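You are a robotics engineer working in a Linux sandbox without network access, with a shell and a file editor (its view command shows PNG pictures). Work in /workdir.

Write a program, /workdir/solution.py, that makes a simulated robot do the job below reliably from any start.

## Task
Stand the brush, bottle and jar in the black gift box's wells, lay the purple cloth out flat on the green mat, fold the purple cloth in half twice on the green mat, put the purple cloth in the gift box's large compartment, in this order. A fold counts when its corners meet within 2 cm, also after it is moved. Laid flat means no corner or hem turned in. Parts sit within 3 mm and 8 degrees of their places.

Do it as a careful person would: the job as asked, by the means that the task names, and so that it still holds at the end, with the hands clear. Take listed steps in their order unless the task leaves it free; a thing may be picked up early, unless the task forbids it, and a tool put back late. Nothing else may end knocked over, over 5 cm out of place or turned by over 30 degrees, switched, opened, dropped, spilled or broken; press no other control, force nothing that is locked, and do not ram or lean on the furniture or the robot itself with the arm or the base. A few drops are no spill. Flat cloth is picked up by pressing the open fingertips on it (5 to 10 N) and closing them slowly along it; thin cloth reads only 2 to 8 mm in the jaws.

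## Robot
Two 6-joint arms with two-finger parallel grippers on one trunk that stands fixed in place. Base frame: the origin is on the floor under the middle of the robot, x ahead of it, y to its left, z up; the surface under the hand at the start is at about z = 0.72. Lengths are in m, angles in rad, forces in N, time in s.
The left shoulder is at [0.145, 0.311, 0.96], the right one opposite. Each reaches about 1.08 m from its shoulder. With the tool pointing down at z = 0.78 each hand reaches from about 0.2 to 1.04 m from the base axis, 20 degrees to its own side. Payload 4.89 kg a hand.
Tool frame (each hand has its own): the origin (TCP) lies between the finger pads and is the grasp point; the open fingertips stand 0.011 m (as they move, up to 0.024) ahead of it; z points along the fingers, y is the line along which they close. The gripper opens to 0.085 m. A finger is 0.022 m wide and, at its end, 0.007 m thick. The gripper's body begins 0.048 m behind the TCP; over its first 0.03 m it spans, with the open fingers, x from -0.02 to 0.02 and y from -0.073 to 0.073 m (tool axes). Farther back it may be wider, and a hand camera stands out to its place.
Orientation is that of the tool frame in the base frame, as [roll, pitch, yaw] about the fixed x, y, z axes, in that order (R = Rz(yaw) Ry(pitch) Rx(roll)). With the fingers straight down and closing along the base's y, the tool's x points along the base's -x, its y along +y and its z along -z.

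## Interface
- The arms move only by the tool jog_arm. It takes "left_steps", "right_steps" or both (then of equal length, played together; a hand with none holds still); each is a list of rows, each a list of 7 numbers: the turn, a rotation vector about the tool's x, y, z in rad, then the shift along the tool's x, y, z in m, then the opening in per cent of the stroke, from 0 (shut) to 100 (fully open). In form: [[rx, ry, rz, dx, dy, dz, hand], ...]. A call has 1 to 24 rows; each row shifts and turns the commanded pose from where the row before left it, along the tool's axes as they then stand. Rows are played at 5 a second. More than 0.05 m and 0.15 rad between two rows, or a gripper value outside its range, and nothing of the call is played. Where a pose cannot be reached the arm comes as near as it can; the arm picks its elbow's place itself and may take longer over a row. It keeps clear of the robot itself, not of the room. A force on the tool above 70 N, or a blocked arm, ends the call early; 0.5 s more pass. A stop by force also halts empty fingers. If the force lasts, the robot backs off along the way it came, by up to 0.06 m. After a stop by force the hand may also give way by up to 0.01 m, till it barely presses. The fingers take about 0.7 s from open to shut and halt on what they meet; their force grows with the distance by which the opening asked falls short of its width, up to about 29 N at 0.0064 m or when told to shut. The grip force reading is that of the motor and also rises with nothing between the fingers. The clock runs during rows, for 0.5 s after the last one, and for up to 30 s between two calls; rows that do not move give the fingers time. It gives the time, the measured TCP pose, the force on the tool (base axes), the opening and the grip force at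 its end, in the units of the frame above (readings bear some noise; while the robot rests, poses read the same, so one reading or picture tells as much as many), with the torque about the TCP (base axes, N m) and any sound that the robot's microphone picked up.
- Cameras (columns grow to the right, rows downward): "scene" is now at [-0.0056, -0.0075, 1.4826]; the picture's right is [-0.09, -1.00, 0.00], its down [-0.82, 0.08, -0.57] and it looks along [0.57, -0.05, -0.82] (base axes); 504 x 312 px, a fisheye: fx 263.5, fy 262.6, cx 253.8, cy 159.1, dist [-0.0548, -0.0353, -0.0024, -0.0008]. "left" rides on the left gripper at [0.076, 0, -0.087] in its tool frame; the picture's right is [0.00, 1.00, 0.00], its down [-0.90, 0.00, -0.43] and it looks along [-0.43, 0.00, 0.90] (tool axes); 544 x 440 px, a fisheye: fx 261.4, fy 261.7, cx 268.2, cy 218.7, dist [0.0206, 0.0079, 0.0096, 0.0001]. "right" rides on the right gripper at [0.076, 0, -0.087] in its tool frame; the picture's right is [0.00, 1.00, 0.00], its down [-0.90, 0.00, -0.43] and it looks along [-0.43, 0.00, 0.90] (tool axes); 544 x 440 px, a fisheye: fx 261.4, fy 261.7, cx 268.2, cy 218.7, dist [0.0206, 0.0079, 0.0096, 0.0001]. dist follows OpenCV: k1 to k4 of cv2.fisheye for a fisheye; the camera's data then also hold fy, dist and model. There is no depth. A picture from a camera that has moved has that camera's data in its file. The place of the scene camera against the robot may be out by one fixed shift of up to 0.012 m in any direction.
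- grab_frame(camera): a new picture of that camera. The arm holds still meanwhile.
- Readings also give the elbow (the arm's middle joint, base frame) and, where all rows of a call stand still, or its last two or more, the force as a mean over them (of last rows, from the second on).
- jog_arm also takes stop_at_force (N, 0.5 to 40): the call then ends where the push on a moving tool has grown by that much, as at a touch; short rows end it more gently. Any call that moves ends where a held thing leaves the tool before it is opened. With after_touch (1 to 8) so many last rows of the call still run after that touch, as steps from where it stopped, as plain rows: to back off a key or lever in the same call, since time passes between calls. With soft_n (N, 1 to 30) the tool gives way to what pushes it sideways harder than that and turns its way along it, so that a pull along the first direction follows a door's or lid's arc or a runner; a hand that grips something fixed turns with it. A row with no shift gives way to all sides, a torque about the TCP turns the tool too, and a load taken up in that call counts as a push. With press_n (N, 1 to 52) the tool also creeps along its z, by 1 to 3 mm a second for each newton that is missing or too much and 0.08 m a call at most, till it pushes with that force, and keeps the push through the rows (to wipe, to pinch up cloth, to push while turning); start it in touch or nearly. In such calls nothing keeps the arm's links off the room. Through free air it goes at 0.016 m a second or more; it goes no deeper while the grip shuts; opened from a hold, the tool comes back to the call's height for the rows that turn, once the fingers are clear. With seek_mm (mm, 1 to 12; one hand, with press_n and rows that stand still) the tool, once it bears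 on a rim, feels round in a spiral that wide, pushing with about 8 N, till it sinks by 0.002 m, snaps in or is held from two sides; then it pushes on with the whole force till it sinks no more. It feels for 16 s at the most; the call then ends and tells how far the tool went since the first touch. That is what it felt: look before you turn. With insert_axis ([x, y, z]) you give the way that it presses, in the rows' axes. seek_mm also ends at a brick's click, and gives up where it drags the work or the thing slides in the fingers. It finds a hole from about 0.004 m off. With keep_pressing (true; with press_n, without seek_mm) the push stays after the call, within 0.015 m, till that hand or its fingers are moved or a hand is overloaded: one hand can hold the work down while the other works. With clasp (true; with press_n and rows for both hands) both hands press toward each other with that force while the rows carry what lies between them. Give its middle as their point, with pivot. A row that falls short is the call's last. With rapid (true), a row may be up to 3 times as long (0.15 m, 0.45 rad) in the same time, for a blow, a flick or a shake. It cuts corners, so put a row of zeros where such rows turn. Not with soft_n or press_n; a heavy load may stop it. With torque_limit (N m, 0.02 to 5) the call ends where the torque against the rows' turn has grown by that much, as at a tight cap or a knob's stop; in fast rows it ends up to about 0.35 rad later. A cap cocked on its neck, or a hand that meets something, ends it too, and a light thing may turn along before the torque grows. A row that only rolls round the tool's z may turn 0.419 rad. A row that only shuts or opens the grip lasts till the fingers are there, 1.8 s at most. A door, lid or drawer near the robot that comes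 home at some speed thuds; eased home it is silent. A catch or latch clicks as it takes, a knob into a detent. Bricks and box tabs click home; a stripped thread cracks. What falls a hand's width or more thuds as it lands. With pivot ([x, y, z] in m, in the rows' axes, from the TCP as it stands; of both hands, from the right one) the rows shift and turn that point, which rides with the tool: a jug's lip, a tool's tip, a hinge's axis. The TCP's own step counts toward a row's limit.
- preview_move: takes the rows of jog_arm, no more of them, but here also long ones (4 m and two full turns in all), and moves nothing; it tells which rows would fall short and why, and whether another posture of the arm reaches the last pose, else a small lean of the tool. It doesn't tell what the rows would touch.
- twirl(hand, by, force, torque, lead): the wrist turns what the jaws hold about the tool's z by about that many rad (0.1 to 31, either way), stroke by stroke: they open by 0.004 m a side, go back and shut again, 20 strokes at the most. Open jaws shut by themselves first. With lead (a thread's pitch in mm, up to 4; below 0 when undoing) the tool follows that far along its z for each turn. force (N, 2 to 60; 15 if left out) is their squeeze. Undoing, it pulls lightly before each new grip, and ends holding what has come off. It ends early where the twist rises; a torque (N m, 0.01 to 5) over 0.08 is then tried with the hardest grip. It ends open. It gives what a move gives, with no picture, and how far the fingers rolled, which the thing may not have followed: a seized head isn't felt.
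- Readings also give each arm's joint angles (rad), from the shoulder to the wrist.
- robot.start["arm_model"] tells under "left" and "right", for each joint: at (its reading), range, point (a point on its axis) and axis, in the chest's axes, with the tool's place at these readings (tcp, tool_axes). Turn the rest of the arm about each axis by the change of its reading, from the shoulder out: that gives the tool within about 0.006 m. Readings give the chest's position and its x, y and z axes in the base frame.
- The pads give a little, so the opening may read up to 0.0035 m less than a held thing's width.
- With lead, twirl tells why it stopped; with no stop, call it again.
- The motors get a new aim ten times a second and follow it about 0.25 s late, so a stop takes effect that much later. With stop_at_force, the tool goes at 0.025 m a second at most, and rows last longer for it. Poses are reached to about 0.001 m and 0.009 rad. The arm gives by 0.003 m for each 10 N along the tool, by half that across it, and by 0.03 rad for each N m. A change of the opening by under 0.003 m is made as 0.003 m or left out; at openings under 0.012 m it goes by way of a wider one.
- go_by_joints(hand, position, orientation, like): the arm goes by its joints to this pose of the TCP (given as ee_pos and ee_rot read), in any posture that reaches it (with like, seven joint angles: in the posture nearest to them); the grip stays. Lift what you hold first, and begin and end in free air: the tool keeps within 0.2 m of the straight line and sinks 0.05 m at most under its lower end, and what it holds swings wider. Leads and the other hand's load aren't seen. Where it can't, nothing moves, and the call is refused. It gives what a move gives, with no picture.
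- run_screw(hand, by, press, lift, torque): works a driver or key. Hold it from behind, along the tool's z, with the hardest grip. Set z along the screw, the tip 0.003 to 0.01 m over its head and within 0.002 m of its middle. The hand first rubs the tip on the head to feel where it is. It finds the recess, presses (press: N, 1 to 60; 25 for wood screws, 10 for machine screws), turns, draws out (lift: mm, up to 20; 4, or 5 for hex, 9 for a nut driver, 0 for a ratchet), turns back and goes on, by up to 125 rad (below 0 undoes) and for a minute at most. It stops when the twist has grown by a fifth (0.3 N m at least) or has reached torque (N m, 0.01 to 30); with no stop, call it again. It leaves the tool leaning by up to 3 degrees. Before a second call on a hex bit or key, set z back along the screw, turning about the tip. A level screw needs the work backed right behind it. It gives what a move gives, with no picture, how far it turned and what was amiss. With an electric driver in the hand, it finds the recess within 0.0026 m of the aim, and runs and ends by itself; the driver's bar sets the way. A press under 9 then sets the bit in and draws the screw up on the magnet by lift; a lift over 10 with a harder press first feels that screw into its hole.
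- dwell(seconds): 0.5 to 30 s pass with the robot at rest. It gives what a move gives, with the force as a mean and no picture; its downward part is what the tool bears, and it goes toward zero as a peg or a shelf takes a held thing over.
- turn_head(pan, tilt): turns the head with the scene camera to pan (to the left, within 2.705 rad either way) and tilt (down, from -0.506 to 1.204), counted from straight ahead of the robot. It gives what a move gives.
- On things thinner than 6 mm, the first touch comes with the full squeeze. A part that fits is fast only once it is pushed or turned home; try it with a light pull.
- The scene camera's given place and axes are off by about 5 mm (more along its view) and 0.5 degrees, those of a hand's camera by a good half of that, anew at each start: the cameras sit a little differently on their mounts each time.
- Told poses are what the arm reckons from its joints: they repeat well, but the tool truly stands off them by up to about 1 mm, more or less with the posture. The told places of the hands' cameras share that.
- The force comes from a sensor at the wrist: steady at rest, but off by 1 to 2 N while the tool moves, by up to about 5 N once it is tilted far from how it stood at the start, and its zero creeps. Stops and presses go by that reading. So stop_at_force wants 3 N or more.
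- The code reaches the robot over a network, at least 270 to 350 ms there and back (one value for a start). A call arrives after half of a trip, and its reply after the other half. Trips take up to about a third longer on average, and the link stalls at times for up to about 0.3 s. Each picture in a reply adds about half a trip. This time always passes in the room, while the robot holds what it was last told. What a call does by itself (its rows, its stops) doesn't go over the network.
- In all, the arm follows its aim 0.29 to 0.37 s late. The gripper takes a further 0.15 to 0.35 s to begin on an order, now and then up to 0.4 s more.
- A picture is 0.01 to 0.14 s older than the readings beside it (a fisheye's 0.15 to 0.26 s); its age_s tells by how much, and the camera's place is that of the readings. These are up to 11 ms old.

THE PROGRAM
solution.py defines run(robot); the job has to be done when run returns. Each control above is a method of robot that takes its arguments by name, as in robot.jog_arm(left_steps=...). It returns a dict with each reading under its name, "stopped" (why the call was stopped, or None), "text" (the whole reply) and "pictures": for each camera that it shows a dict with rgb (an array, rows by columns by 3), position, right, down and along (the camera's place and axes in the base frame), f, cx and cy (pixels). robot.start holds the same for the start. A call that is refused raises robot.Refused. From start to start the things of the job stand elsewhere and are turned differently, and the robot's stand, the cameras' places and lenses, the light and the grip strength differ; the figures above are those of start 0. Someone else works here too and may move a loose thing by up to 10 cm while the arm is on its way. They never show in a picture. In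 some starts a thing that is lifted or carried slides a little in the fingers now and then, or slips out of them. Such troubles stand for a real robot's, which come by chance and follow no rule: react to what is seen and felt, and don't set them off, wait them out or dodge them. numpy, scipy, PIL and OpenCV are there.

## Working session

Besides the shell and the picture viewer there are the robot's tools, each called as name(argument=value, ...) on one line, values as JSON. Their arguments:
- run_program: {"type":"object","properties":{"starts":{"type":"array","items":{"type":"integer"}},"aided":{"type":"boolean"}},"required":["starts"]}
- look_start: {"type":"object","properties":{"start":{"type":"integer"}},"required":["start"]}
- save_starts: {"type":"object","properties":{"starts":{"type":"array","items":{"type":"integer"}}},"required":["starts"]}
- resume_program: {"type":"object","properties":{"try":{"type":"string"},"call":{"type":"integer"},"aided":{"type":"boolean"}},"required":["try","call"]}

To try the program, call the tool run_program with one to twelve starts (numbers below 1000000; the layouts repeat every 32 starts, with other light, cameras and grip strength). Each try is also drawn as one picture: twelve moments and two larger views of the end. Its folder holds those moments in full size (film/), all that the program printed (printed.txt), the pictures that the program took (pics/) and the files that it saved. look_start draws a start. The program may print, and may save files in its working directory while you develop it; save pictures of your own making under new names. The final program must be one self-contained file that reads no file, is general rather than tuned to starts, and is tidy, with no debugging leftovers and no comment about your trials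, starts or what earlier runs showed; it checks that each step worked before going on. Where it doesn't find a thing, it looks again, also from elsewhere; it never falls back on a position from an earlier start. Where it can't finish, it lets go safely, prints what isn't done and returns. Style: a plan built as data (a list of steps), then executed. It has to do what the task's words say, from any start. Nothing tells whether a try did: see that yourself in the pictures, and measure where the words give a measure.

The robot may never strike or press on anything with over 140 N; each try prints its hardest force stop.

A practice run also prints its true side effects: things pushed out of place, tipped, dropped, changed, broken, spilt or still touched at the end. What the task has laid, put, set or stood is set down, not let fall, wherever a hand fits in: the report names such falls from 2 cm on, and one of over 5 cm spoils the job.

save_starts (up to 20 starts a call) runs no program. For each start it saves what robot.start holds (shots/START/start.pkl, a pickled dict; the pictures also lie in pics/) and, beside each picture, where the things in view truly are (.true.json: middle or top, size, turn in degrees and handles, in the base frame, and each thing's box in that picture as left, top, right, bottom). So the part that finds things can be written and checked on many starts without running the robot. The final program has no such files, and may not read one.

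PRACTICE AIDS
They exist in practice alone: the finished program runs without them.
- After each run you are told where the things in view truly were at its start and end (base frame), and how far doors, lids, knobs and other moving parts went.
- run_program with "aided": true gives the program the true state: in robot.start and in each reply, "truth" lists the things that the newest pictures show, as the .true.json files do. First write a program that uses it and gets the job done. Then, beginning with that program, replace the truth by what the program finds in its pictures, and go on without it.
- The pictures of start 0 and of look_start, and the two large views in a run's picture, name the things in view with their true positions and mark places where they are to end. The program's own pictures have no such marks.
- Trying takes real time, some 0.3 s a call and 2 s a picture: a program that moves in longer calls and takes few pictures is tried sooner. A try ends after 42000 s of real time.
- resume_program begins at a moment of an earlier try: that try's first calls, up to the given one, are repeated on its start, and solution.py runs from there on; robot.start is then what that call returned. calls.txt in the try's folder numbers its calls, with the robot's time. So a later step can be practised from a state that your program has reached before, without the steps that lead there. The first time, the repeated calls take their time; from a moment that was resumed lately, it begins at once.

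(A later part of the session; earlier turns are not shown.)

run_program(starts=[4,8,9,10,13,16,19,20,21,25,27,31], aided=true)

```text
start 4: the program ran to its end; ended at 347 s after 144 calls; force stops 0; side effects: none; picture: runs/012_start4/film.png
truly, at the start (base frame, m): black gift box middle [0.513, -0.368, 0.743], turned -93.0 degrees; velvet brush middle [0.376, -0.25, 0.743], turned -173.0 degrees; cleaner bottle middle [0.329, -0.432, 0.766], turned 108.0 degrees; stylus gel jar middle [0.341, -0.353, 0.74], turned 72.0 degrees; purple cloth middle [0.636, 0.308, 0.742], its own corners [[0.543, 0.268, 0.721], [0.634, 0.323, 0.721], [0.65, 0.391, 0.722], [0.638, 0.231, 0.721]], 21% lying open; green mat top [0.44, 0.01, 0.72], turned -90.0 degrees; gift box's large compartment top [0.515, -0.323, 0.732], turned -93.0 degrees; care set board middle [0.458, -0.366, 0.724], turned -93.0 degrees; orange t-shirt middle [0.741, -0.602, 0.752], its own corners (two of the hem, then the upper outer ends) [[0.745, -0.681, 0.721], [0.737, -0.609, 0.721], [0.839, -0.553, 0.721], [0.664, -0.657, 0.721]], the middle of its top edge [0.763, -0.518, 0.725], 20% lying open
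truly, at the end (base frame, m): black gift box middle [0.513, -0.368, 0.743], turned -93.0 degrees; velvet brush middle [0.376, -0.25, 0.743], turned -173.0 degrees; cleaner bottle middle [0.329, -0.432, 0.766], turned 108.0 degrees; stylus gel jar middle [0.341, -0.353, 0.74], turned 72.0 degrees; purple cloth middle [0.656, 0.032, 0.739], its own corners [[0.696, 0.106, 0.721], [0.642, 0.135, 0.739], [0.622, -0.036, 0.721], [0.652, -0.09, 0.742]], 23% lying open; green mat top [0.44, 0.01, 0.72], turned -90.0 degrees; gift box's large compartment top [0.515, -0.323, 0.732], turned -93.0 degrees
truly, parts that move: white carton left bottom flap turns from 90 (shut) to 0 (open) degrees: 0 at the start, 0 to 0 on the way, 0 at the end; white carton front bottom flap turns from 90 (shut) to 0 (open) degrees: 0 at the start, 0 to 0 on the way, 0 at the end; white carton back bottom flap turns from 90 (shut) to 0 (open) degrees: 0 at the start, 0 to 0 on the way, 0 at the end

start 8: the program ran to its end; ended at 492 s after 194 calls; force stops 0; side effects: none; picture: runs/012_start8/film.png
truly, at the start (base frame, m): black gift box middle [0.733, 0.214, 0.743], turned 86.0 degrees; velvet brush middle [0.896, 0.095, 0.743], turned -147.0 degrees; cleaner bottle middle [0.894, 0.18, 0.766], turned -3.0 degrees; stylus gel jar middle [0.899, 0.253, 0.74], turned -101.0 degrees; purple cloth middle [0.455, -0.531, 0.737], its own corners [[0.56, -0.538, 0.766], [0.45, -0.533, 0.721], [0.385, -0.631, 0.721], [0.499, -0.439, 0.721]], 24% lying open; green mat top [0.76, -0.21, 0.72], turned 90.0 degrees; gift box's large compartment top [0.73, 0.169, 0.732], turned 86.0 degrees; paperback book middle [0.528, 0.68, 0.93], turned 90.0 degrees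; paperback book middle [0.533, 0.682, 0.906], turned 94.0 degrees; paperback book middle [0.528, 0.677, 0.879], turned 91.0 degrees; paperback book middle [0.528, 0.678, 0.852], turned 91.0 degrees; orange t-shirt middle [0.459, 0.402, 0.752], its own corners (two of the hem, then the upper outer ends) [[0.455, 0.481, 0.721], [0.463, 0.409, 0.721], [0.361, 0.353, 0.721], [0.536, 0.457, 0.721]], the middle of its top edge [0.437, 0.318, 0.725], 20% lying open
truly, at the end (base frame, m): black gift box middle [0.733, 0.214, 0.743], turned 86.0 degrees; velvet brush middle [0.896, 0.095, 0.743], turned -147.0 degrees; cleaner bottle middle [0.894, 0.18, 0.766], turned -3.0 degrees; stylus gel jar middle [0.899, 0.253, 0.74], turned -101.0 degrees; purple cloth middle [0.476, -0.157, 0.724], its own corners [[0.589, -0.028, 0.721], [0.421, -0.071, 0.746], [0.417, -0.258, 0.726], [0.594, -0.305, 0.734]], 78% lying open; green mat top [0.76, -0.21, 0.72], turned 90.0 degrees; gift box's large compartment top [0.73, 0.169, 0.732], turned 86.0 degrees; carton leaflet middle [0.301, 0.205, 0.553], turned 90.0 degrees; recorder leaflet middle [0.301, -0.355, 0.527], turned 90.0 degrees

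start 9: the program ran to its end; ended at 499 s after 185 calls; force stops 0; side effects: none; picture: runs/012_start9/film.png
truly, at the start (base frame, m): black gift box middle [0.562, -0.319, 0.743], turned 156.0 degrees; velvet brush middle [0.337, -0.239, 0.743], turned -16.0 degrees; cleaner bottle middle [0.335, -0.392, 0.766], turned -95.0 degrees; stylus gel jar middle [0.329, -0.471, 0.74], turned -95.0 degrees; purple cloth middle [0.7, 0.307, 0.743], its own corners [[0.605, 0.272, 0.721], [0.705, 0.296, 0.721], [0.753, 0.392, 0.725], [0.719, 0.233, 0.721]], 18% lying open; green mat top [0.44, 0.01, 0.72], turned -90.0 degrees; gift box's large compartment top [0.604, -0.337, 0.732], turned 156.0 degrees; orange t-shirt middle [0.741, -0.602, 0.752], its own corners (two of the hem, then the upper outer ends) [[0.745, -0.681, 0.721], [0.737, -0.609, 0.721], [0.839, -0.553, 0.721], [0.664, -0.657, 0.721]], the middle of its top edge [0.763, -0.518, 0.725], 20% lying open; care set board middle [0.456, -0.357, 0.724], turned -95.0 degrees
truly, at the end (base frame, m): black gift box middle [0.562, -0.319, 0.743], turned 156.0 degrees; velvet brush middle [0.337, -0.239, 0.743], turned -16.0 degrees; cleaner bottle middle [0.335, -0.392, 0.766], turned -95.0 degrees; stylus gel jar middle [0.329, -0.471, 0.74], turned -95.0 degrees; purple cloth middle [0.435, 0.062, 0.725], its own corners [[0.602, 0.17, 0.734], [0.413, 0.161, 0.724], [0.416, -0.114, 0.727], [0.412, 0.128, 0.733]], 41% lying open; green mat top [0.44, 0.01, 0.72], turned -90.0 degrees; gift box's large compartment top [0.604, -0.337, 0.732], turned 156.0 degrees; care set board middle [0.456, -0.357, 0.724], turned -95.0 degrees; white carton left bottom flap middle [0.298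, -0.02, 0.428], turned to 0.0 degrees (shut 90.0, open 0.0); white carton front bottom flap middle [0.294, -0.055, 0.422], turned to 0.0 degrees (shut 90.0, open 0.0); white carton back bottom flap middle [0.294, -0.205, 0.431], turned to 0.0 degrees (shut 90.0, open 0.0)
truly, parts that move: white carton left bottom flap turns from 90 (shut) to 0 (open) degrees: 0 at the start, 0 to 0 on the way, 0 at the end; white carton front bottom flap turns from 90 (shut) to 0 (open) degrees: 0 at the start, 0 to 0 on the way, 0 at the end; white carton back bottom flap turns from 90 (shut) to 0 (open) degrees: 0 at the start, 0 to 0 on the way, 0 at the end

start 10: the program ran to its end; ended at 281 s after 113 calls; force stops 0; side effects: none; picture: runs/012_start10/film.png
truly, at the start (base frame, m): black gift box middle [0.69, 0.172, 0.743], turned -87.0 degrees; velvet brush middle [0.903, 0.105, 0.743], turned -180.0 degrees; cleaner bottle middle [0.899, -0.031, 0.736], turned -2.0 degrees; stylus gel jar middle [0.859, 0.244, 0.74], turned 88.0 degrees; purple cloth middle [0.564, -0.538, 0.742], its own corners [[0.654, -0.496, 0.721], [0.551, -0.524, 0.721], [0.49, -0.629, 0.721], [0.544, -0.448, 0.725]], 19% lying open; green mat top [0.76, -0.21, 0.72], turned 90.0 degrees; gift box's large compartment top [0.688, 0.217, 0.732], turned -87.0 degrees; care set board middle [0.785, 0.18, 0.724], turned 90.0 degrees; orange t-shirt middle [0.459, 0.402, 0.752], its own corners (two of the hem, then the upper outer ends) [[0.455, 0.481, 0.721], [0.463, 0.409, 0.721], [0.361, 0.353, 0.721], [0.536, 0.457, 0.721]], the middle of its top edge [0.437, 0.318, 0.725], 20% lying open
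truly, at the end (base frame, m): black gift box middle [0.69, 0.172, 0.743], turned -87.0 degrees; velvet brush middle [0.903, 0.105, 0.743], turned -180.0 degrees; cleaner bottle middle [0.899, -0.031, 0.736], turned -2.0 degrees; stylus gel jar middle [0.859, 0.244, 0.74], turned 88.0 degrees; purple cloth middle [0.578, -0.251, 0.733], its own corners [[0.616, -0.365, 0.727], [0.577, -0.093, 0.721], [0.597, -0.233, 0.723], [0.609, -0.301, 0.745]], 30% lying open; green mat top [0.76, -0.21, 0.72], turned 90.0 degrees; gift box's large compartment top [0.688, 0.217, 0.732], turned -87.0 degrees

start 13: the program ran to its end; ended at 421 s after 171 calls; force stops 0; side effects: none; picture: runs/012_start13/film.png
truly, at the start (base frame, m): black gift box middle [0.537, -0.314, 0.743], turned 160.0 degrees; velvet brush middle [0.337, -0.295, 0.743], turned -2.0 degrees; cleaner bottle middle [0.332, -0.415, 0.766], turned -92.0 degrees; stylus gel jar middle [0.367, -0.489, 0.74], turned -63.0 degrees; purple cloth middle [0.73, 0.31, 0.741], its own corners [[0.623, 0.308, 0.726], [0.736, 0.311, 0.721], [0.825, 0.399, 0.724], [0.692, 0.253, 0.721]], 19% lying open; green mat top [0.44, 0.01, 0.72], turned -90.0 degrees; gift box's large compartment top [0.579, -0.329, 0.732], turned 160.0 degrees; care set board middle [0.452, -0.374, 0.724], turned -92.0 degrees; orange t-shirt middle [0.741, -0.602, 0.752], its own corners (two of the hem, then the upper outer ends) [[0.745, -0.681, 0.721], [0.737, -0.609, 0.721], [0.839, -0.553, 0.721], [0.664, -0.657, 0.721]], the middle of its top edge [0.763, -0.518, 0.725], 20% lying open
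truly, at the end (base frame, m): black gift box middle [0.537, -0.314, 0.743], turned 160.0 degrees; velvet brush middle [0.337, -0.295, 0.743], turned -2.0 degrees; cleaner bottle middle [0.332, -0.415, 0.766], turned -92.0 degrees; stylus gel jar middle [0.367, -0.489, 0.74], turned -63.0 degrees; purple cloth middle [0.369, 0.117, 0.729], its own corners [[0.37, 0.015, 0.724], [0.266, 0.267, 0.723], [0.422, 0.135, 0.722], [0.462, -0.021, 0.723]], 50% lying open; green mat top [0.44, 0.01, 0.72], turned -90.0 degrees; gift box's large compartment top [0.579, -0.329, 0.732], turned 160.0 degrees; care set board middle [0.452, -0.374, 0.724], turned -92.0 degrees; white carton left bottom flap middle [0.298, -0.02, 0.428], turned to 0.0 degrees (shut 90.0, open 0.0); white carton front bottom flap middle [0.294, -0.055, 0.422], turned to 0.0 degrees (shut 90.0, open 0.0); white carton back bottom flap middle [0.294, -0.205, 0.431], turned to 0.0 degrees (shut 90.0, open 0.0)
truly, parts that move: white carton left bottom flap turns from 90 (shut) to 0 (open) degrees: 0 at the start, 0 to 0 on the way, 0 at the end; white carton front bottom flap turns from 90 (shut) to 0 (open) degrees: 0 at the start, 0 to 0 on the way, 0 at the end; white carton back bottom flap turns from 90 (shut) to 0 (open) degrees: 0 at the start, 0 to 0 on the way, 0 at the end

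start 16: the program ran to its end; ended at 350 s after 132 calls; force stops 0; side effects: none; picture: runs/012_start16/film.png
truly, at the start (base frame, m): black gift box middle [0.723, -0.01, 0.743], turned 82.0 degrees; velvet brush middle [0.87, -0.178, 0.743], turned -118.0 degrees; cleaner bottle middle [0.918, 0.026, 0.766], turned 174.0 degrees; stylus gel jar middle [0.91, 0.099, 0.74], turned 37.0 degrees; purple cloth middle [0.451, -0.755, 0.737], its own corners [[0.579, -0.744, 0.722], [0.472, -0.747, 0.721], [0.356, -0.854, 0.721], [0.448, -0.664, 0.721]], 30% lying open; green mat top [0.76, -0.41, 0.72], turned 90.0 degrees; gift box's large compartment top [0.717, -0.054, 0.732], turned 82.0 degrees; paperback book middle [0.528, 0.48, 0.93], turned 90.0 degrees; paperback book middle [0.533, 0.482, 0.906], turned 94.0 degrees; paperback book middle [0.528, 0.477, 0.879], turned 91.0 degrees; paperback book middle [0.528, 0.478, 0.852], turned 91.0 degrees; orange t-shirt middle [0.459, 0.202, 0.752], its own corners (two of the hem, then the upper outer ends) [[0.455, 0.281, 0.721], [0.463, 0.209, 0.721], [0.361, 0.153, 0.721], [0.536, 0.257, 0.721]], the middle of its top edge [0.437, 0.118, 0.725], 20% lying open
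truly, at the end (base frame, m): black gift box middle [0.723, -0.01, 0.743], turned 82.0 degrees; velvet brush middle [0.87, -0.178, 0.743], turned -118.0 degrees; cleaner bottle middle [0.918, 0.026, 0.766], turned 174.0 degrees; purple cloth middle [0.441, -0.341, 0.733], its own corners [[0.474, -0.259, 0.725], [0.415, -0.48, 0.724], [0.391, -0.417, 0.739], [0.387, -0.207, 0.737]], 40% lying open; green mat top [0.76, -0.41, 0.72], turned 90.0 degrees; gift box's large compartment top [0.717, -0.054, 0.732], turned 82.0 degrees; care set board middle [0.778, -0.018, 0.724], turned 82.0 degrees; orange t-shirt middle [0.459, 0.202, 0.752], its own corners (two of the hem, then the upper outer ends) [[0.455, 0.281, 0.721], [0.463, 0.209, 0.721], [0.361, 0.153, 0.721], [0.536, 0.257, 0.721]], the middle of its top edge [0.437, 0.118, 0.725], 20% lying open

start 19: the program ran to its end; ended at 323 s after 131 calls; force stops 0; side effects: none; picture: runs/012_start19/film.png
truly, at the start (base frame, m): black gift box middle [0.73, -0.039, 0.743], turned 92.0 degrees; velvet brush middle [0.917, -0.118, 0.743], turned -169.0 degrees; cleaner bottle middle [0.937, 0.0, 0.766], turned 154.0 degrees; stylus gel jar middle [0.9, 0.094, 0.74], turned -51.0 degrees; purple cloth middle [0.58, -0.675, 0.74], its own corners [[0.721, -0.648, 0.727], [0.583, -0.673, 0.721], [0.52, -0.789, 0.721], [0.568, -0.591, 0.721]], 29% lying open; green mat top [0.81, -0.36, 0.72], turned 90.0 degrees; gift box's large compartment top [0.731, -0.084, 0.732], turned 92.0 degrees; paperback book middle [0.578, 0.53, 0.93], turned 90.0 degrees; paperback book middle [0.583, 0.532, 0.906], turned 94.0 degrees; paperback book middle [0.578, 0.527, 0.879], turned 91.0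 degrees; paperback book middle [0.578, 0.528, 0.852], turned 91.0 degrees; orange t-shirt middle [0.509, 0.252, 0.752], its own corners (two of the hem, then the upper outer ends) [[0.505, 0.331, 0.721], [0.513, 0.259, 0.721], [0.411, 0.203, 0.721], [0.586, 0.307, 0.721]], the middle of its top edge [0.487, 0.168, 0.725], 20% lying open
truly, at the end (base frame, m): black gift box middle [0.73, -0.039, 0.743], turned 92.0 degrees; velvet brush middle [0.917, -0.118, 0.743], turned -169.0 degrees; purple cloth middle [0.745, -0.334, 0.721], its own corners [[0.605, -0.47, 0.721], [0.889, -0.486, 0.725], [0.891, -0.199, 0.721], [0.604, -0.186, 0.721]], 94% lying open; green mat top [0.81, -0.36, 0.72], turned 90.0 degrees; gift box's large compartment top [0.731, -0.084, 0.732], turned 92.0 degrees; care set board middle [0.801, 0.002, 0.724], turned 99.0 degrees; recorder leaflet middle [0.351, -0.505, 0.527], turned 90.0 degrees

start 20: the program ran to its end; ended at 167 s after 68 calls; force stops 0; side effects: none; picture: runs/012_start20/film.png
truly, at the start (base frame, m): black gift box middle [0.675, 0.063, 0.743], turned 89.0 degrees; velvet brush middle [0.913, 0.026, 0.741], turned 73.0 degrees; cleaner bottle middle [0.871, 0.209, 0.766], turned 126.0 degrees; stylus gel jar middle [0.811, 0.245, 0.74], turned 2.0 degrees; purple cloth middle [0.501, -0.531, 0.743], its own corners [[0.612, -0.538, 0.726], [0.498, -0.522, 0.721], [0.406, -0.61, 0.722], [0.539, -0.47, 0.721]], 19% lying open; green mat top [0.76, -0.21, 0.72], turned 90.0 degrees; gift box's large compartment top [0.674, 0.018, 0.732], turned 89.0 degrees; care set board middle [0.762, 0.168, 0.724], turned 99.0 degrees; orange t-shirt middle [0.459, 0.402, 0.752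], its own corners (two of the hem, then the upper outer ends) [[0.455, 0.481, 0.721], [0.463, 0.409, 0.721], [0.361, 0.353, 0.721], [0.536, 0.457, 0.721]], the middle of its top edge [0.437, 0.318, 0.725], 20% lying open
truly, at the end (base frame, m): black gift box middle [0.675, 0.063, 0.743], turned 89.0 degrees; velvet brush middle [0.913, 0.026, 0.741], turned 73.0 degrees; cleaner bottle middle [0.871, 0.209, 0.766], turned 126.0 degrees; purple cloth middle [0.552, -0.196, 0.734], its own corners [[0.47, -0.273, 0.721], [0.63, -0.207, 0.735], [0.538, -0.133, 0.748], [0.494, -0.138, 0.723]], 26% lying open; green mat top [0.76, -0.21, 0.72], turned 90.0 degrees; gift box's large compartment top [0.674, 0.018, 0.732], turned 89.0 degrees; care set board middle [0.762, 0.168, 0.724], turned 99.0 degrees

start 21: the program ran to its end; ended at 430 s after 169 calls; force stops 0; side effects: none; picture: runs/012_start21/film.png
truly, at the start (base frame, m): black gift box middle [0.48, -0.365, 0.743], turned -84.0 degrees; velvet brush middle [0.29, -0.248, 0.743], turned -155.0 degrees; cleaner bottle middle [0.34, -0.412, 0.766], turned 31.0 degrees; stylus gel jar middle [0.326, -0.35, 0.74], turned -129.0 degrees; purple cloth middle [0.67, 0.315, 0.74], its own corners [[0.574, 0.264, 0.721], [0.659, 0.326, 0.721], [0.751, 0.434, 0.725], [0.684, 0.228, 0.721]], 23% lying open; green mat top [0.44, 0.01, 0.72], turned -90.0 degrees; gift box's large compartment top [0.476, -0.321, 0.732], turned -84.0 degrees; care set board middle [0.426, -0.371, 0.724], turned -84.0 degrees; orange t-shirt middle [0.74, -0.602, 0.752], its own corners (two of the hem, then the upper outer ends) [[0.745, -0.681, 0.721], [0.737, -0.609, 0.721], [0.839, -0.553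, 0.721], [0.664, -0.657, 0.721]], the middle of its top edge [0.763, -0.519, 0.725], 20% lying open
truly, at the end (base frame, m): black gift box middle [0.48, -0.365, 0.743], turned -84.0 degrees; velvet brush middle [0.29, -0.248, 0.743], turned -155.0 degrees; cleaner bottle middle [0.34, -0.412, 0.766], turned 31.0 degrees; stylus gel jar middle [0.326, -0.35, 0.74], turned -129.0 degrees; purple cloth middle [0.432, -0.003, 0.726], its own corners [[0.427, -0.184, 0.721], [0.406, 0.092, 0.723], [0.607, 0.085, 0.721], [0.412, 0.068, 0.751]], 38% lying open; green mat top [0.44, 0.01, 0.72], turned -90.0 degrees; gift box's large compartment top [0.476, -0.321, 0.732], turned -84.0 degrees; care set board middle [0.426, -0.371, 0.724], turned -84.0 degrees; white carton back bottom flap middle [0.294, -0.205, 0.431], turned to 0.0 degrees (shut 90.0, open 0.0); white carton front bottom flap middle [0.294, -0.055, 0.422], turned to 0.0 degrees (shut 90.0, open 0.0); white carton left bottom flap middle [0.298, -0.02, 0.428], turned to 0.0 degrees (shut 90.0, open 0.0)
truly, parts that move: white carton left bottom flap turns from 90 (shut) to 0 (open) degrees: 0 at the start, 0 to 0 on the way, 0 at the end; white carton front bottom flap turns from 90 (shut) to 0 (open) degrees: 0 at the start, 0 to 0 on the way, 0 at the end; white carton back bottom flap turns from 90 (shut) to 0 (open) degrees: 0 at the start, 0 to 0 on the way, 0 at the end

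start 25: the program ran to its end; ended at 441 s after 164 calls; force stops 0; side effects: none; picture: runs/012_start25/film.png
truly, at the start (base frame, m): black gift box middle [0.492, -0.672, 0.743], turned 102.0 degrees; velvet brush middle [0.357, -0.424, 0.743], turned -135.0 degrees; cleaner bottle middle [0.308, -0.692, 0.766], turned 123.0 degrees; stylus gel jar middle [0.33, -0.549, 0.74], turned 147.0 degrees; purple cloth middle [0.672, 0.102, 0.74], its own corners [[0.561, 0.078, 0.721], [0.658, 0.106, 0.721], [0.776, 0.203, 0.721], [0.645, 0.035, 0.743]], 21% lying open; green mat top [0.44, -0.19, 0.72], turned -90.0 degrees; gift box's large compartment top [0.501, -0.716, 0.732], turned 102.0 degrees; care set board middle [0.44, -0.572, 0.724], turned -92.0 degrees
truly, at the end (base frame, m): black gift box middle [0.492, -0.672, 0.743], turned 102.0 degrees; velvet brush middle [0.357, -0.424, 0.743], turned -135.0 degrees; cleaner bottle middle [0.308, -0.692, 0.766], turned 123.0 degrees; stylus gel jar middle [0.33, -0.549, 0.74], turned 147.0 degrees; purple cloth middle [0.406, -0.241, 0.731], its own corners [[0.432, -0.074, 0.727], [0.387, -0.32, 0.745], [0.367, -0.369, 0.725], [0.427, -0.335, 0.726]], 24% lying open; green mat top [0.44, -0.19, 0.72], turned -90.0 degrees; gift box's large compartment top [0.501, -0.716, 0.732], turned 102.0 degrees; care set board middle [0.44, -0.572, 0.724], turned -92.0 degrees; white carton back bottom flap middle [0.294, -0.405, 0.431], turned to 0.0 degrees (shut 90.0, open 0.0); white carton front bottom flap middle [0.294, -0.255, 0.422], turned to 0.0 degrees (shut 90.0, open 0.0); white carton left bottom flap middle [0.298, -0.22, 0.428], turned to 0.0 degrees (shut 90.0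, open 0.0)
truly, parts that move: white carton left bottom flap turns from 90 (shut) to 0 (open) degrees: 0 at the start, 0 to 0 on the way, 0 at the end; white carton front bottom flap turns from 90 (shut) to 0 (open) degrees: 0 at the start, 0 to 0 on the way, 0 at the end; white carton back bottom flap turns from 90 (shut) to 0 (open) degrees: 0 at the start, 0 to 0 on the way, 0 at the end

start 27: the program ran to its end; ended at 377 s after 144 calls; force stops 0; side effects: none; picture: runs/012_start27/film.png
truly, at the start (base frame, m): black gift box middle [0.686, 0.294, 0.743], turned -100.0 degrees; velvet brush middle [0.881, 0.024, 0.743], turned 174.0 degrees; cleaner bottle middle [0.85, 0.227, 0.766], turned 68.0 degrees; stylus gel jar middle [0.907, 0.306, 0.74], turned 84.0 degrees; purple cloth middle [0.492, -0.516, 0.741], its own corners [[0.604, -0.489, 0.721], [0.502, -0.508, 0.721], [0.405, -0.621, 0.721], [0.501, -0.434, 0.725]], 23% lying open; green mat top [0.76, -0.21, 0.72], turned 90.0 degrees; gift box's large compartment top [0.694, 0.339, 0.732], turned -100.0 degrees; care set board middle [0.777, 0.195, 0.724], turned 84.0 degrees; orange t-shirt middle [0.459, 0.402, 0.752], its own corners (two of the hem, then the upper outer ends) [[0.455, 0.481, 0.721], [0.463, 0.409, 0.721], [0.361, 0.353, 0.721], [0.536, 0.457, 0.721]], the middle of its top edge [0.437, 0.318, 0.725], 20% lying open
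truly, at the end (base frame, m): black gift box middle [0.686, 0.294, 0.743], turned -100.0 degrees; velvet brush middle [0.881, 0.024, 0.743], turned 174.0 degrees; cleaner bottle middle [0.85, 0.227, 0.766], turned 68.0 degrees; stylus gel jar middle [0.907, 0.306, 0.74], turned 84.0 degrees; purple cloth middle [0.467, -0.146, 0.725], its own corners [[0.382, -0.294, 0.721], [0.561, -0.218, 0.721], [0.553, 0.032, 0.721], [0.396, -0.096, 0.722]], 68% lying open; green mat top [0.76, -0.21, 0.72], turned 90.0 degrees; gift box's large compartment top [0.694, 0.339, 0.732], turned -100.0 degrees; care set board middle [0.777, 0.195, 0.724], turned 84.0 degrees; carton leaflet middle [0.301, 0.205, 0.553], turned 90.0 degrees; recorder leaflet middle [0.301, -0.355, 0.527], turned 90.0 degrees; orange t-shirt middle [0.459, 0.402, 0.752], its own corners (two of the hem, then the upper outer ends) [[0.455, 0.481, 0.721], [0.463, 0.409, 0.721], [0.361, 0.353, 0.721], [0.536, 0.457, 0.721]], the middle of its top edge [0.437, 0.318, 0.725], 20% lying open

start 31: the program ran to its end; ended at 426 s after 165 calls; force stops 0; side effects: none; picture: runs/012_start31/film.png
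truly, at the start (base frame, m): black gift box middle [0.901, -0.123, 0.743], turned -118.0 degrees; velvet brush middle [0.649, -0.219, 0.742], turned 34.0 degrees; cleaner bottle middle [0.752, -0.344, 0.766], turned -13.0 degrees; stylus gel jar middle [0.849, -0.429, 0.74], turned -45.0 degrees; purple cloth middle [0.527, 0.383, 0.739], its own corners [[0.468, 0.293, 0.721], [0.519, 0.368, 0.721], [0.529, 0.518, 0.721], [0.539, 0.314, 0.745]], 19% lying open; green mat top [0.587, 0.035, 0.72], turned -45.0 degrees; gift box's large compartment top [0.922, -0.083, 0.732], turned -118.0 degrees
truly, at the end (base frame, m): black gift box middle [0.901, -0.123, 0.743], turned -118.0 degrees; velvet brush middle [0.649, -0.219, 0.742], turned 34.0 degrees; cleaner bottle middle [0.752, -0.344, 0.766], turned -13.0 degrees; stylus gel jar middle [0.849, -0.429, 0.74], turned -45.0 degrees; purple cloth middle [0.557, -0.005, 0.728], its own corners [[0.418, 0.137, 0.723], [0.558, 0.015, 0.725], [0.665, -0.049, 0.742], [0.67, 0.053, 0.731]], 46% lying open; green mat top [0.587, 0.035, 0.72], turned -45.0 degrees; gift box's large compartment top [0.922, -0.083, 0.732], turned -118.0 degrees; care set board middle [0.845, -0.258, 0.724], turned -45.0 degrees; white carton left bottom flap middle [0.507, -0.086, 0.428], turned to 0.0 degrees (shut 90.0, open 0.0); white carton back bottom flap middle [0.635, -0.22, 0.431], turned to 0.0 degrees (shut 90.0, open 0.0)
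truly, parts that move: white carton left bottom flap turns from 90 (shut) to 0 (open) degrees: 0 at the start, 0 to 0 on the way, 0 at the end; white carton back bottom flap turns from 90 (shut) to 0 (open) degrees: 0 at the start, 0 to 0 on the way, 0 at the end
```

```bash
cd /workdir; for s in 4 8 9 10 13 16 19 20 21 25 27 31; do echo "== $s"; grep -h "TROUBLE\|no pinch\|SHORT\|real\|stopped\|iron" runs/012_start$s/log.txt | grep -v "'unpinch'" | cut -c1-150 | awk '{k=$2 $3 $4 $5 $6; if(k!=p) print; else printf "+"; p=k}' | head -9; done; FLOW=1 python dev/grid.py 012 140 ''
```

```text
== 4
 285.7      ironed [0.0014 0.001 ] [[-1.1, -0.6, 0.0], [1.2, 0.7, 4.5]]
 299.6      ironed [0.0016 0.001 ] [[-0.1, -0.7, 0.4], [-1.2, 0.3, 4.6]]
 340.5 TROUBLE the purple cloth slipped from the fingers
 342.6 stopped stopped in row 7 (right hand): the held thing left the tool; the commanded pose is now the measured one
 342.6 TROUBLE it slipped from the fingers
 347.1 real 2241.351926803589
== 8
 492.3 TROUBLE 
 492.3 real 3906.486355781555
== 9
 499.0 TROUBLE 
 499.0 real 3910.143632411957
== 10
 274.2 TROUBLE the purple cloth slipped from the fingers
 276.3 stopped stopped in row 6 (left hand): the held thing left the tool; the commanded pose is now the measured one
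 276.3 TROUBLE it slipped from the fingers
 281.2 real 1858.0464158058167
== 13
 328.2      ironed [0.0015 0.0013] [[-1.2, -0.8, -0.1], [0.4, 0.9, 4.6]]
 342.7      ironed [0.0015 0.0015] [[0.8, -1.3, 5.6], [-1.0, -0.6, 1.9]]
 403.1 SHORT {'left': (array([ 0.276,  0.189,  0.745,  0.833,  0.036, -0.029]), array([0.265, 0.197, 0.746, 0.847, 0.   , 0.   ])), 'right': (array([ 
 403.1      ironed [0.0016 0.001 ] [[27.9, -28.6, 0.5], [-30.6, 28.4, 6.3]]
 409.0 SHORT {'left': (array([ 0.484,  0.173,  0.782, -0.686, -0.036,  0.027]), array([ 0.493,  0.162,  0.794, -0.704,  0.   ,  0.   ])), 'right': (ar
 416.9      ironed [-0.0002 -0.0002] [[-4.1, -2.2, 5.1], [3.5, 0.7, 4.6]]
 421.3 TROUBLE 
 421.3 real 2451.107459306717
== 16
 160.6 stopped stopped in row 6 (right hand): the held thing left the tool; the commanded pose is now the measured one
 160.6 TROUBLE it slipped from the fingers
 252.6      no pinch pose
+ 345.2 SHORT {'right': (array([ 0.505, -0.254,  0.857,  2.491, -0.003,  0.004]), array([ 0.505, -0.254,  0.812,  2.487,  0.   ,  0.   ]))} t: 345.2
 345.2 TROUBLE an arm was held up on its way
 349.5 SHORT {'left': (array([ 0.39 , -0.238,  0.756, -0.618, -0.   ,  0.005]), array([ 0.39 , -0.238,  0.806, -0.618, -0.   ,  0.005]))} t: 349.5
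 349.5 TROUBLE an arm was held up on its way
 349.5 real 2643.9883737564087
== 19
 261.4      ironed [-0.      0.0013] [[-0.1, -1.3, 2.3], [1.1, 1.8, 2.8]]
 275.4      ironed [0.0011 0.0016] [[0.6, -1.2, 2.5], [-0.1, 0.1, 0.3]]
 318.9 stopped stopped in row 3 (right hand): the held thing left the tool; the commanded pose is now the measured one
 318.9 TROUBLE the fingers missed the cloth's corners
 323.3 real 1815.3574018478394
== 20
 159.9 TROUBLE the purple cloth slipped from the fingers
 161.7 stopped stopped in row 6 (right hand): the held thing left the tool; the commanded pose is now the measured one
 161.7 TROUBLE it slipped from the fingers
 166.5 real 964.9427974224091
== 21
 312.3      no pinch pose
+ 430.1 TROUBLE 
 430.1 real 3165.0843589305878
== 25
 333.2      no pinch pose
+++ 440.5 TROUBLE 
 440.5 real 3721.175834417343
== 27
 372.3 SHORT {'right': (array([ 0.535,  0.006,  0.854,  2.949, -0.003, -0.   ]), array([0.535, 0.006, 0.812, 2.946, 0.   , 0.   ]))} t: 372.3
 372.3 TROUBLE an arm was held up on its way
 376.8 SHORT {'left': (array([ 0.39 , -0.061,  0.758, -0.903, -0.   , -0.003]), array([ 0.39 , -0.061,  0.807, -0.903, -0.   , -0.003]))} t: 376.8
 376.8 TROUBLE an arm was held up on its way
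 376.8 real 2853.7379066944122
== 31
 425.5 TROUBLE 
 425.5 real 3317.545160293579
(1960, 1120)
```

View /workdir/v/a.png

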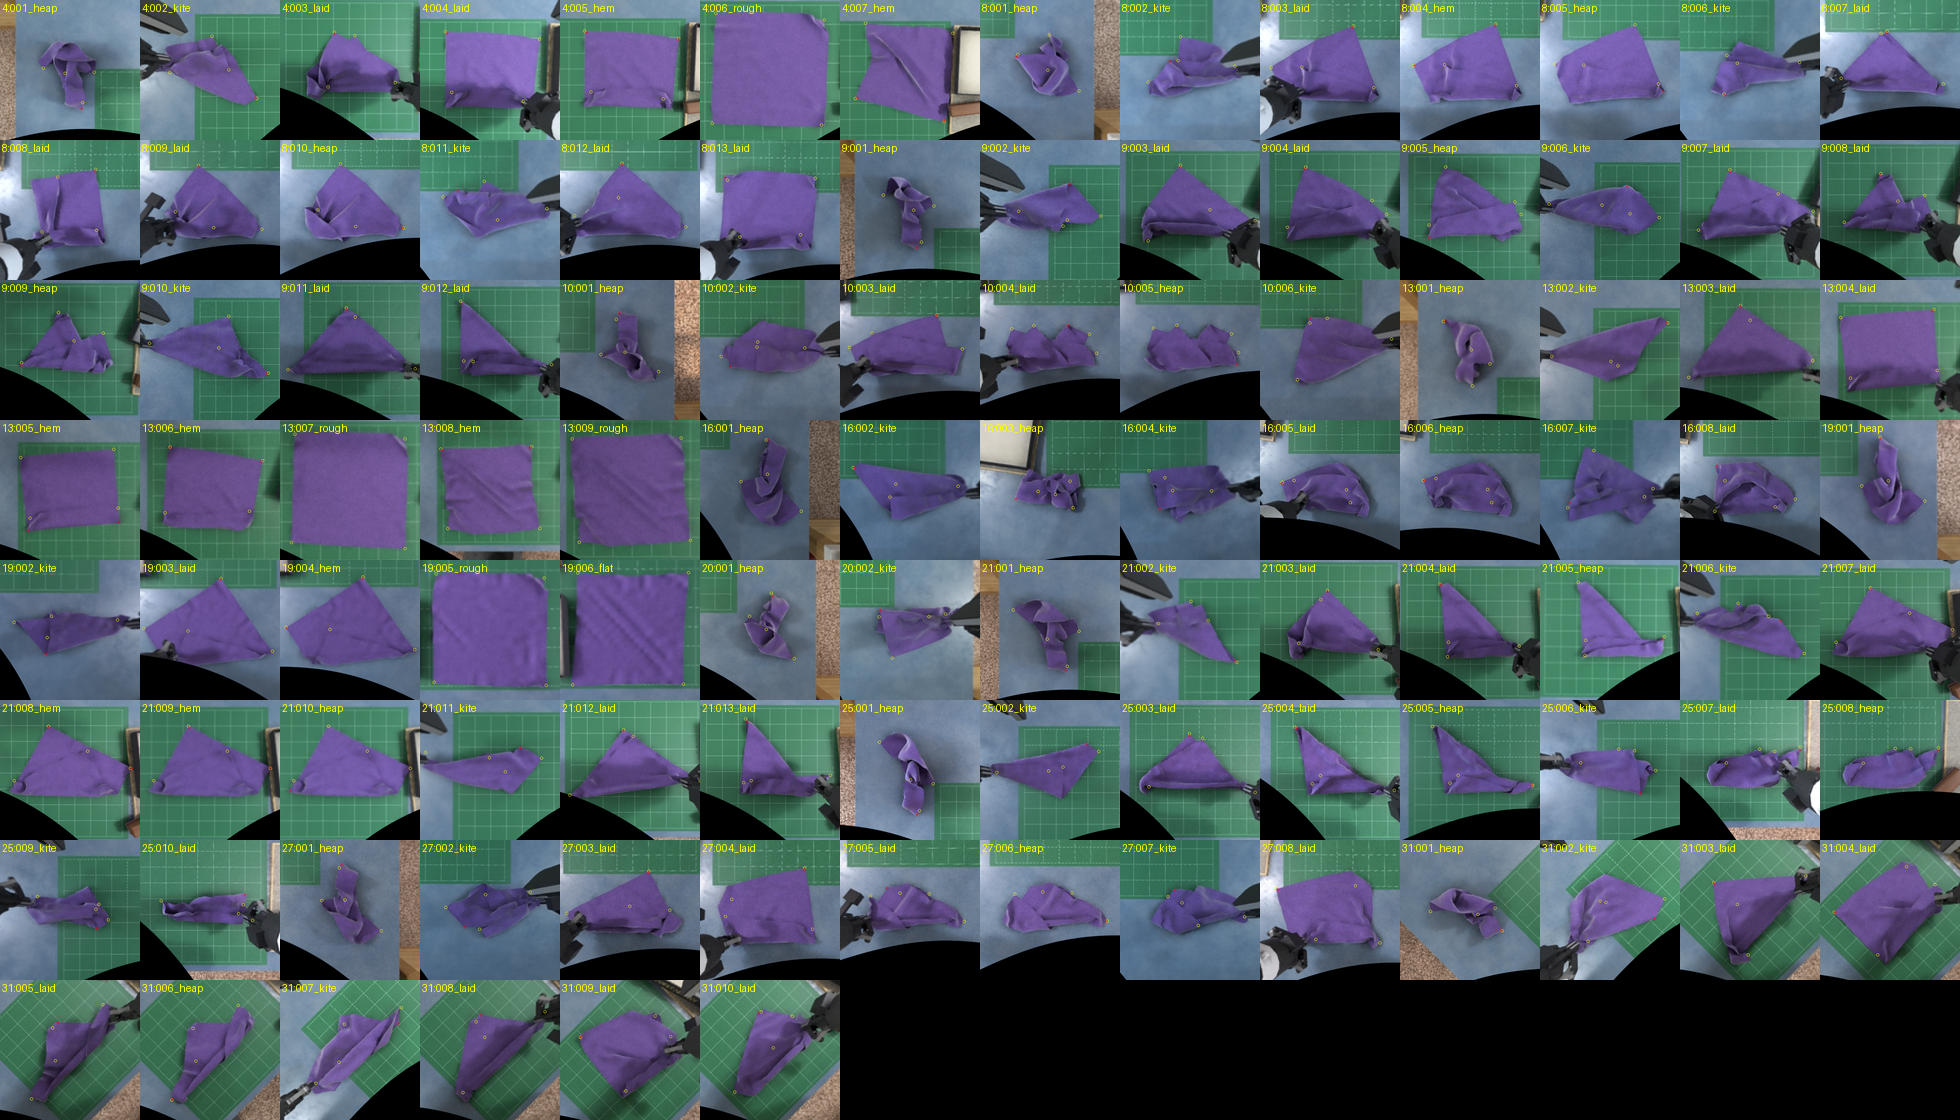

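```bash
cd /workdir && which gcc g++ cc clang tcc; python -c "import numba" 2>&1 | tail -1; python -c "import mujoco" 2>&1 | tail -1; for s in 4 8 9 10 13 16 19 20 21 25 27 31; do echo -n "$s: "; awk '$2=="holds"{gsub(/[\[\],]/,""); printf "p%.1f", $3*1000; if($4!="") printf "/%.1f",$4*1000; printf " "} $2=="span"{printf "S%d>%d ",$3*1000,$4*1000} $2=="heap"{printf "\n   HEAP "} $2=="kite"||$2=="hem"||$2=="rough"{printf "%s ",$2} $2=="laid"{printf "L%d ",$6*100} $2=="TROUBLE"{printf "T "}' runs/012_start$s/log.txt; echo; done; sed -n '/hem v/,$p' runs/012_start13/log.txt | cut -c1-170 | head -50
```

```text
ModuleNotFoundError: No module named 'numba'
4: 
   HEAP p1.6 kite p0.0 p2.7 S253>280 L44 p2.0 S217>225 L76 hem p2.3/1.6 S244>250 rough hem p2.0/1.2 T T 
8: 
   HEAP p4.3 kite p2.3 S189>242 L61 hem p0.0/2.3 
   HEAP p2.9 kite p3.5 S235>294 L41 p2.0 S172>181 L53 p2.3 S237>290 L48 
   HEAP p2.3 kite p2.3 S258>324 L54 p0.0 p2.3 S189>195 L77 T 
9: 
   HEAP p2.4 kite p2.4 S192>242 L55 p2.4 S225>259 L53 p0.0 p2.9 
   HEAP p3.1 kite p3.1 S224>261 L53 p1.9 S214>244 L34 
   HEAP p2.4 kite p1.7 S331>369 L51 p3.1 S227>235 L39 T 
10: 
   HEAP p1.6 kite p4.5 S273>288 L51 p2.6 S237>257 L35 
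   HEAP p3.5 kite p1.3 S214>236 T T 
13: 
   HEAP p3.2 kite p1.7 S341>364 L56 p2.3 S257>264 L80 hem p2.0/2.3 S244>250 hem p2.3/1.7 S245>256 rough hem p2.0/0.0 rough T 
16: 
   HEAP p1.6 kite p2.0 T 
   HEAP p2.3 kite p2.7 S195>204 L36 
   HEAP p2.0 kite p3.1 S226>229 L39 T T 
19: 
   HEAP p1.7 kite p0.0 p2.9 S241>279 L73 hem p2.3/2.0 S242>246 rough T 
20: 
   HEAP p5.6 kite p3.7 T T 
21: 
   HEAP p5.5 kite p0.0 p2.8 S238>259 L41 p2.3 S198>205 L38 
   HEAP p2.3 kite p2.1 S247>297 L56 hem hem 
   HEAP p2.8 kite p2.3 S286>337 L46 p2.8 S214>224 L36 T 
25: 
   HEAP p3.2 kite p2.4 S290>336 L39 p2.7 S215>230 L34 
   HEAP p0.0 p4.3 kite p4.3 p4.3 S203>213 L28 
   HEAP p1.9 kite p0.8 p3.5 S201>236 L23 T 
27: 
   HEAP p0.0 p3.6 kite p2.0 S211>264 L48 p2.4 S229>239 L67 p0.0 p2.0 S265>290 L34 
   HEAP p2.0 kite p2.4 S206>230 L67 T T 
31: 
   HEAP p2.0 kite p2.4 S230>273 L53 p2.0 S227>232 L67 p2.0 S290>342 L37 
   HEAP p2.0 kite p2.4 S303>338 L43 p2.4 S161>175 L62 p0.0 p6.8 S241>277 L45 T 
 221.9 hem v 26 open 0.8 top 16 sides [278 194 294 185] [[-2, 101, 3], [-34, -175, 3], [157, -205, 12], [183, 88, 2]]
 221.9      seen 0.8 [285 227 294 231] gaps [2 1 3 7]
 230.9      still there 0 681
 230.9      still there 0 684
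 239.4      pinch left [ 0.746  0.876  0.006 -0.002] 0.002
 249.9      pinch right [ 0.745  2.463 -0.001 -0.001] 0.0041
 252.0      holds [0.002, 0.0023]
 256.7      span 0.244 0.25
 273.1 hem v 29 open 0.79 top 24 sides [265 208 293 165] [[-53, 108, 20], [-58, -157, 19], [149, -141, 13], [106, 149, 2]]
 273.1      seen 0.81 [219 295 255 275] gaps [14  4  8 11]
 279.0      still there 0 684
 279.0      still there 0 681
 288.2      pinch right [ 0.744  0.62   0.002 -0.003] 0.0023
 293.6      pinch left [ 0.744 -0.927 -0.    -0.   ] 0.0017
 295.1      holds [0.0023, 0.0017]
 301.0      span 0.245 0.256
 313.9 rough v 32 open 0.98 top 13 sides [292 279 283 282] [[-123, 124, 1], [-108, -168, 3], [171, -159, 1], [159, 124, 1]]
 313.9      seen 1.0 [293 290 283 288] gaps [ 3 20  8  3]
 328.2      ironed [0.0015 0.0013] [[-1.2, -0.8, -0.1], [0.4, 0.9, 4.6]]
 342.7      ironed [0.0015 0.0015] [[0.8, -1.3, 5.6], [-1.0, -0.6, 1.9]]
 356.0 hem v 34 open 0.86 top 21 sides [290 252 286 258] [[-160, 110, 1], [-162, -180, 4], [89, -202, 4], [97, 84, 4]]
 356.0      seen 0.87 [272 268 271 261] gaps [14  9  1  1]
 362.1      still there 0 678
 362.1      still there 0 675
 370.8      pinch right [0.744 0.748 0.006 0.001] 0.002
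 377.3      pinch left [ 0.744 -0.742  0.002  0.005] 0.0
 378.8      holds [0.002, 0.0]
 388.4 rough v 37 open 0.9 top 16 sides [286 267 280 264] [[-161, 105, 1], [-166, -181, 4], [100, -199, 3], [102, 81, 4]]
 388.4      seen 0.93 [276 277 286 276] gaps [ 9  6 11 10]
 403.1 SHORT {'left': (array([ 0.276,  0.189,  0.745,  0.833,  0.036, -0.029]), array([0.265, 0.197, 0.746, 0.847, 0.   , 0.   ])), 'right': (array([ 0.55 , -0.058,  0.74
left_ee_pos: [0.2759, 0.1888, 0.7454]
left_ee_rot: [-3.095, 0.003, -2.309]
left_force: [27.9, -28.6, 0.5]
left_moment: [-0.61, -0.74, -0.38]
left_opening: 0.0
left_grasp_force: 19.9
left_join
 403.1      ironed [0.0016 0.001 ] [[27.9, -28.6, 0.5], [-30.6, 28.4, 6.3]]
 409.0 SHORT {'left': (array([ 0.484,  0.173,  0.782, -0.686, -0.036,  0.027]), array([ 0.493,  0.162,  0.794, -0.704,  0.   ,  0.   ])), 'right': (array([ 0.341, -0.035,
left_ee_pos: [0.4836, 0.1728, 0.7823]
left_ee_rot: [-3.14, -0.045, 2.456]
left_force: [-1.2, -0.5, -1.0]
left_mean force: [-1.09, -0.73, -0.74]
left_moment: [0.08, -0.18, 0.0]
left_opening: 0
 416.9      ironed [-0.0002 -0.0002] [[-4.1, -2.2, 5.1], [3.5, 0.7, 4.6]]
 421.3 TROUBLE 
 421.3 real 2451.107459306717which: no gcc in (/usr/local/sbin:/usr/local/bin:/usr/sbin:/usr/bin:/sbin:/bin)
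which: no g++ in (/usr/local/sbin:/usr/local/bin:/usr/sbin:/usr/bin:/sbin:/bin)
which: no cc in (/usr/local/sbin:/usr/local/bin:/usr/sbin:/usr/bin:/sbin:/bin)
which: no clang in (/usr/local/sbin:/usr/local/bin:/usr/sbin:/usr/bin:/sbin:/bin)
which: no tcc in (/usr/local/sbin:/usr/local/bin:/usr/sbin:/usr/bin:/sbin:/bin)
```

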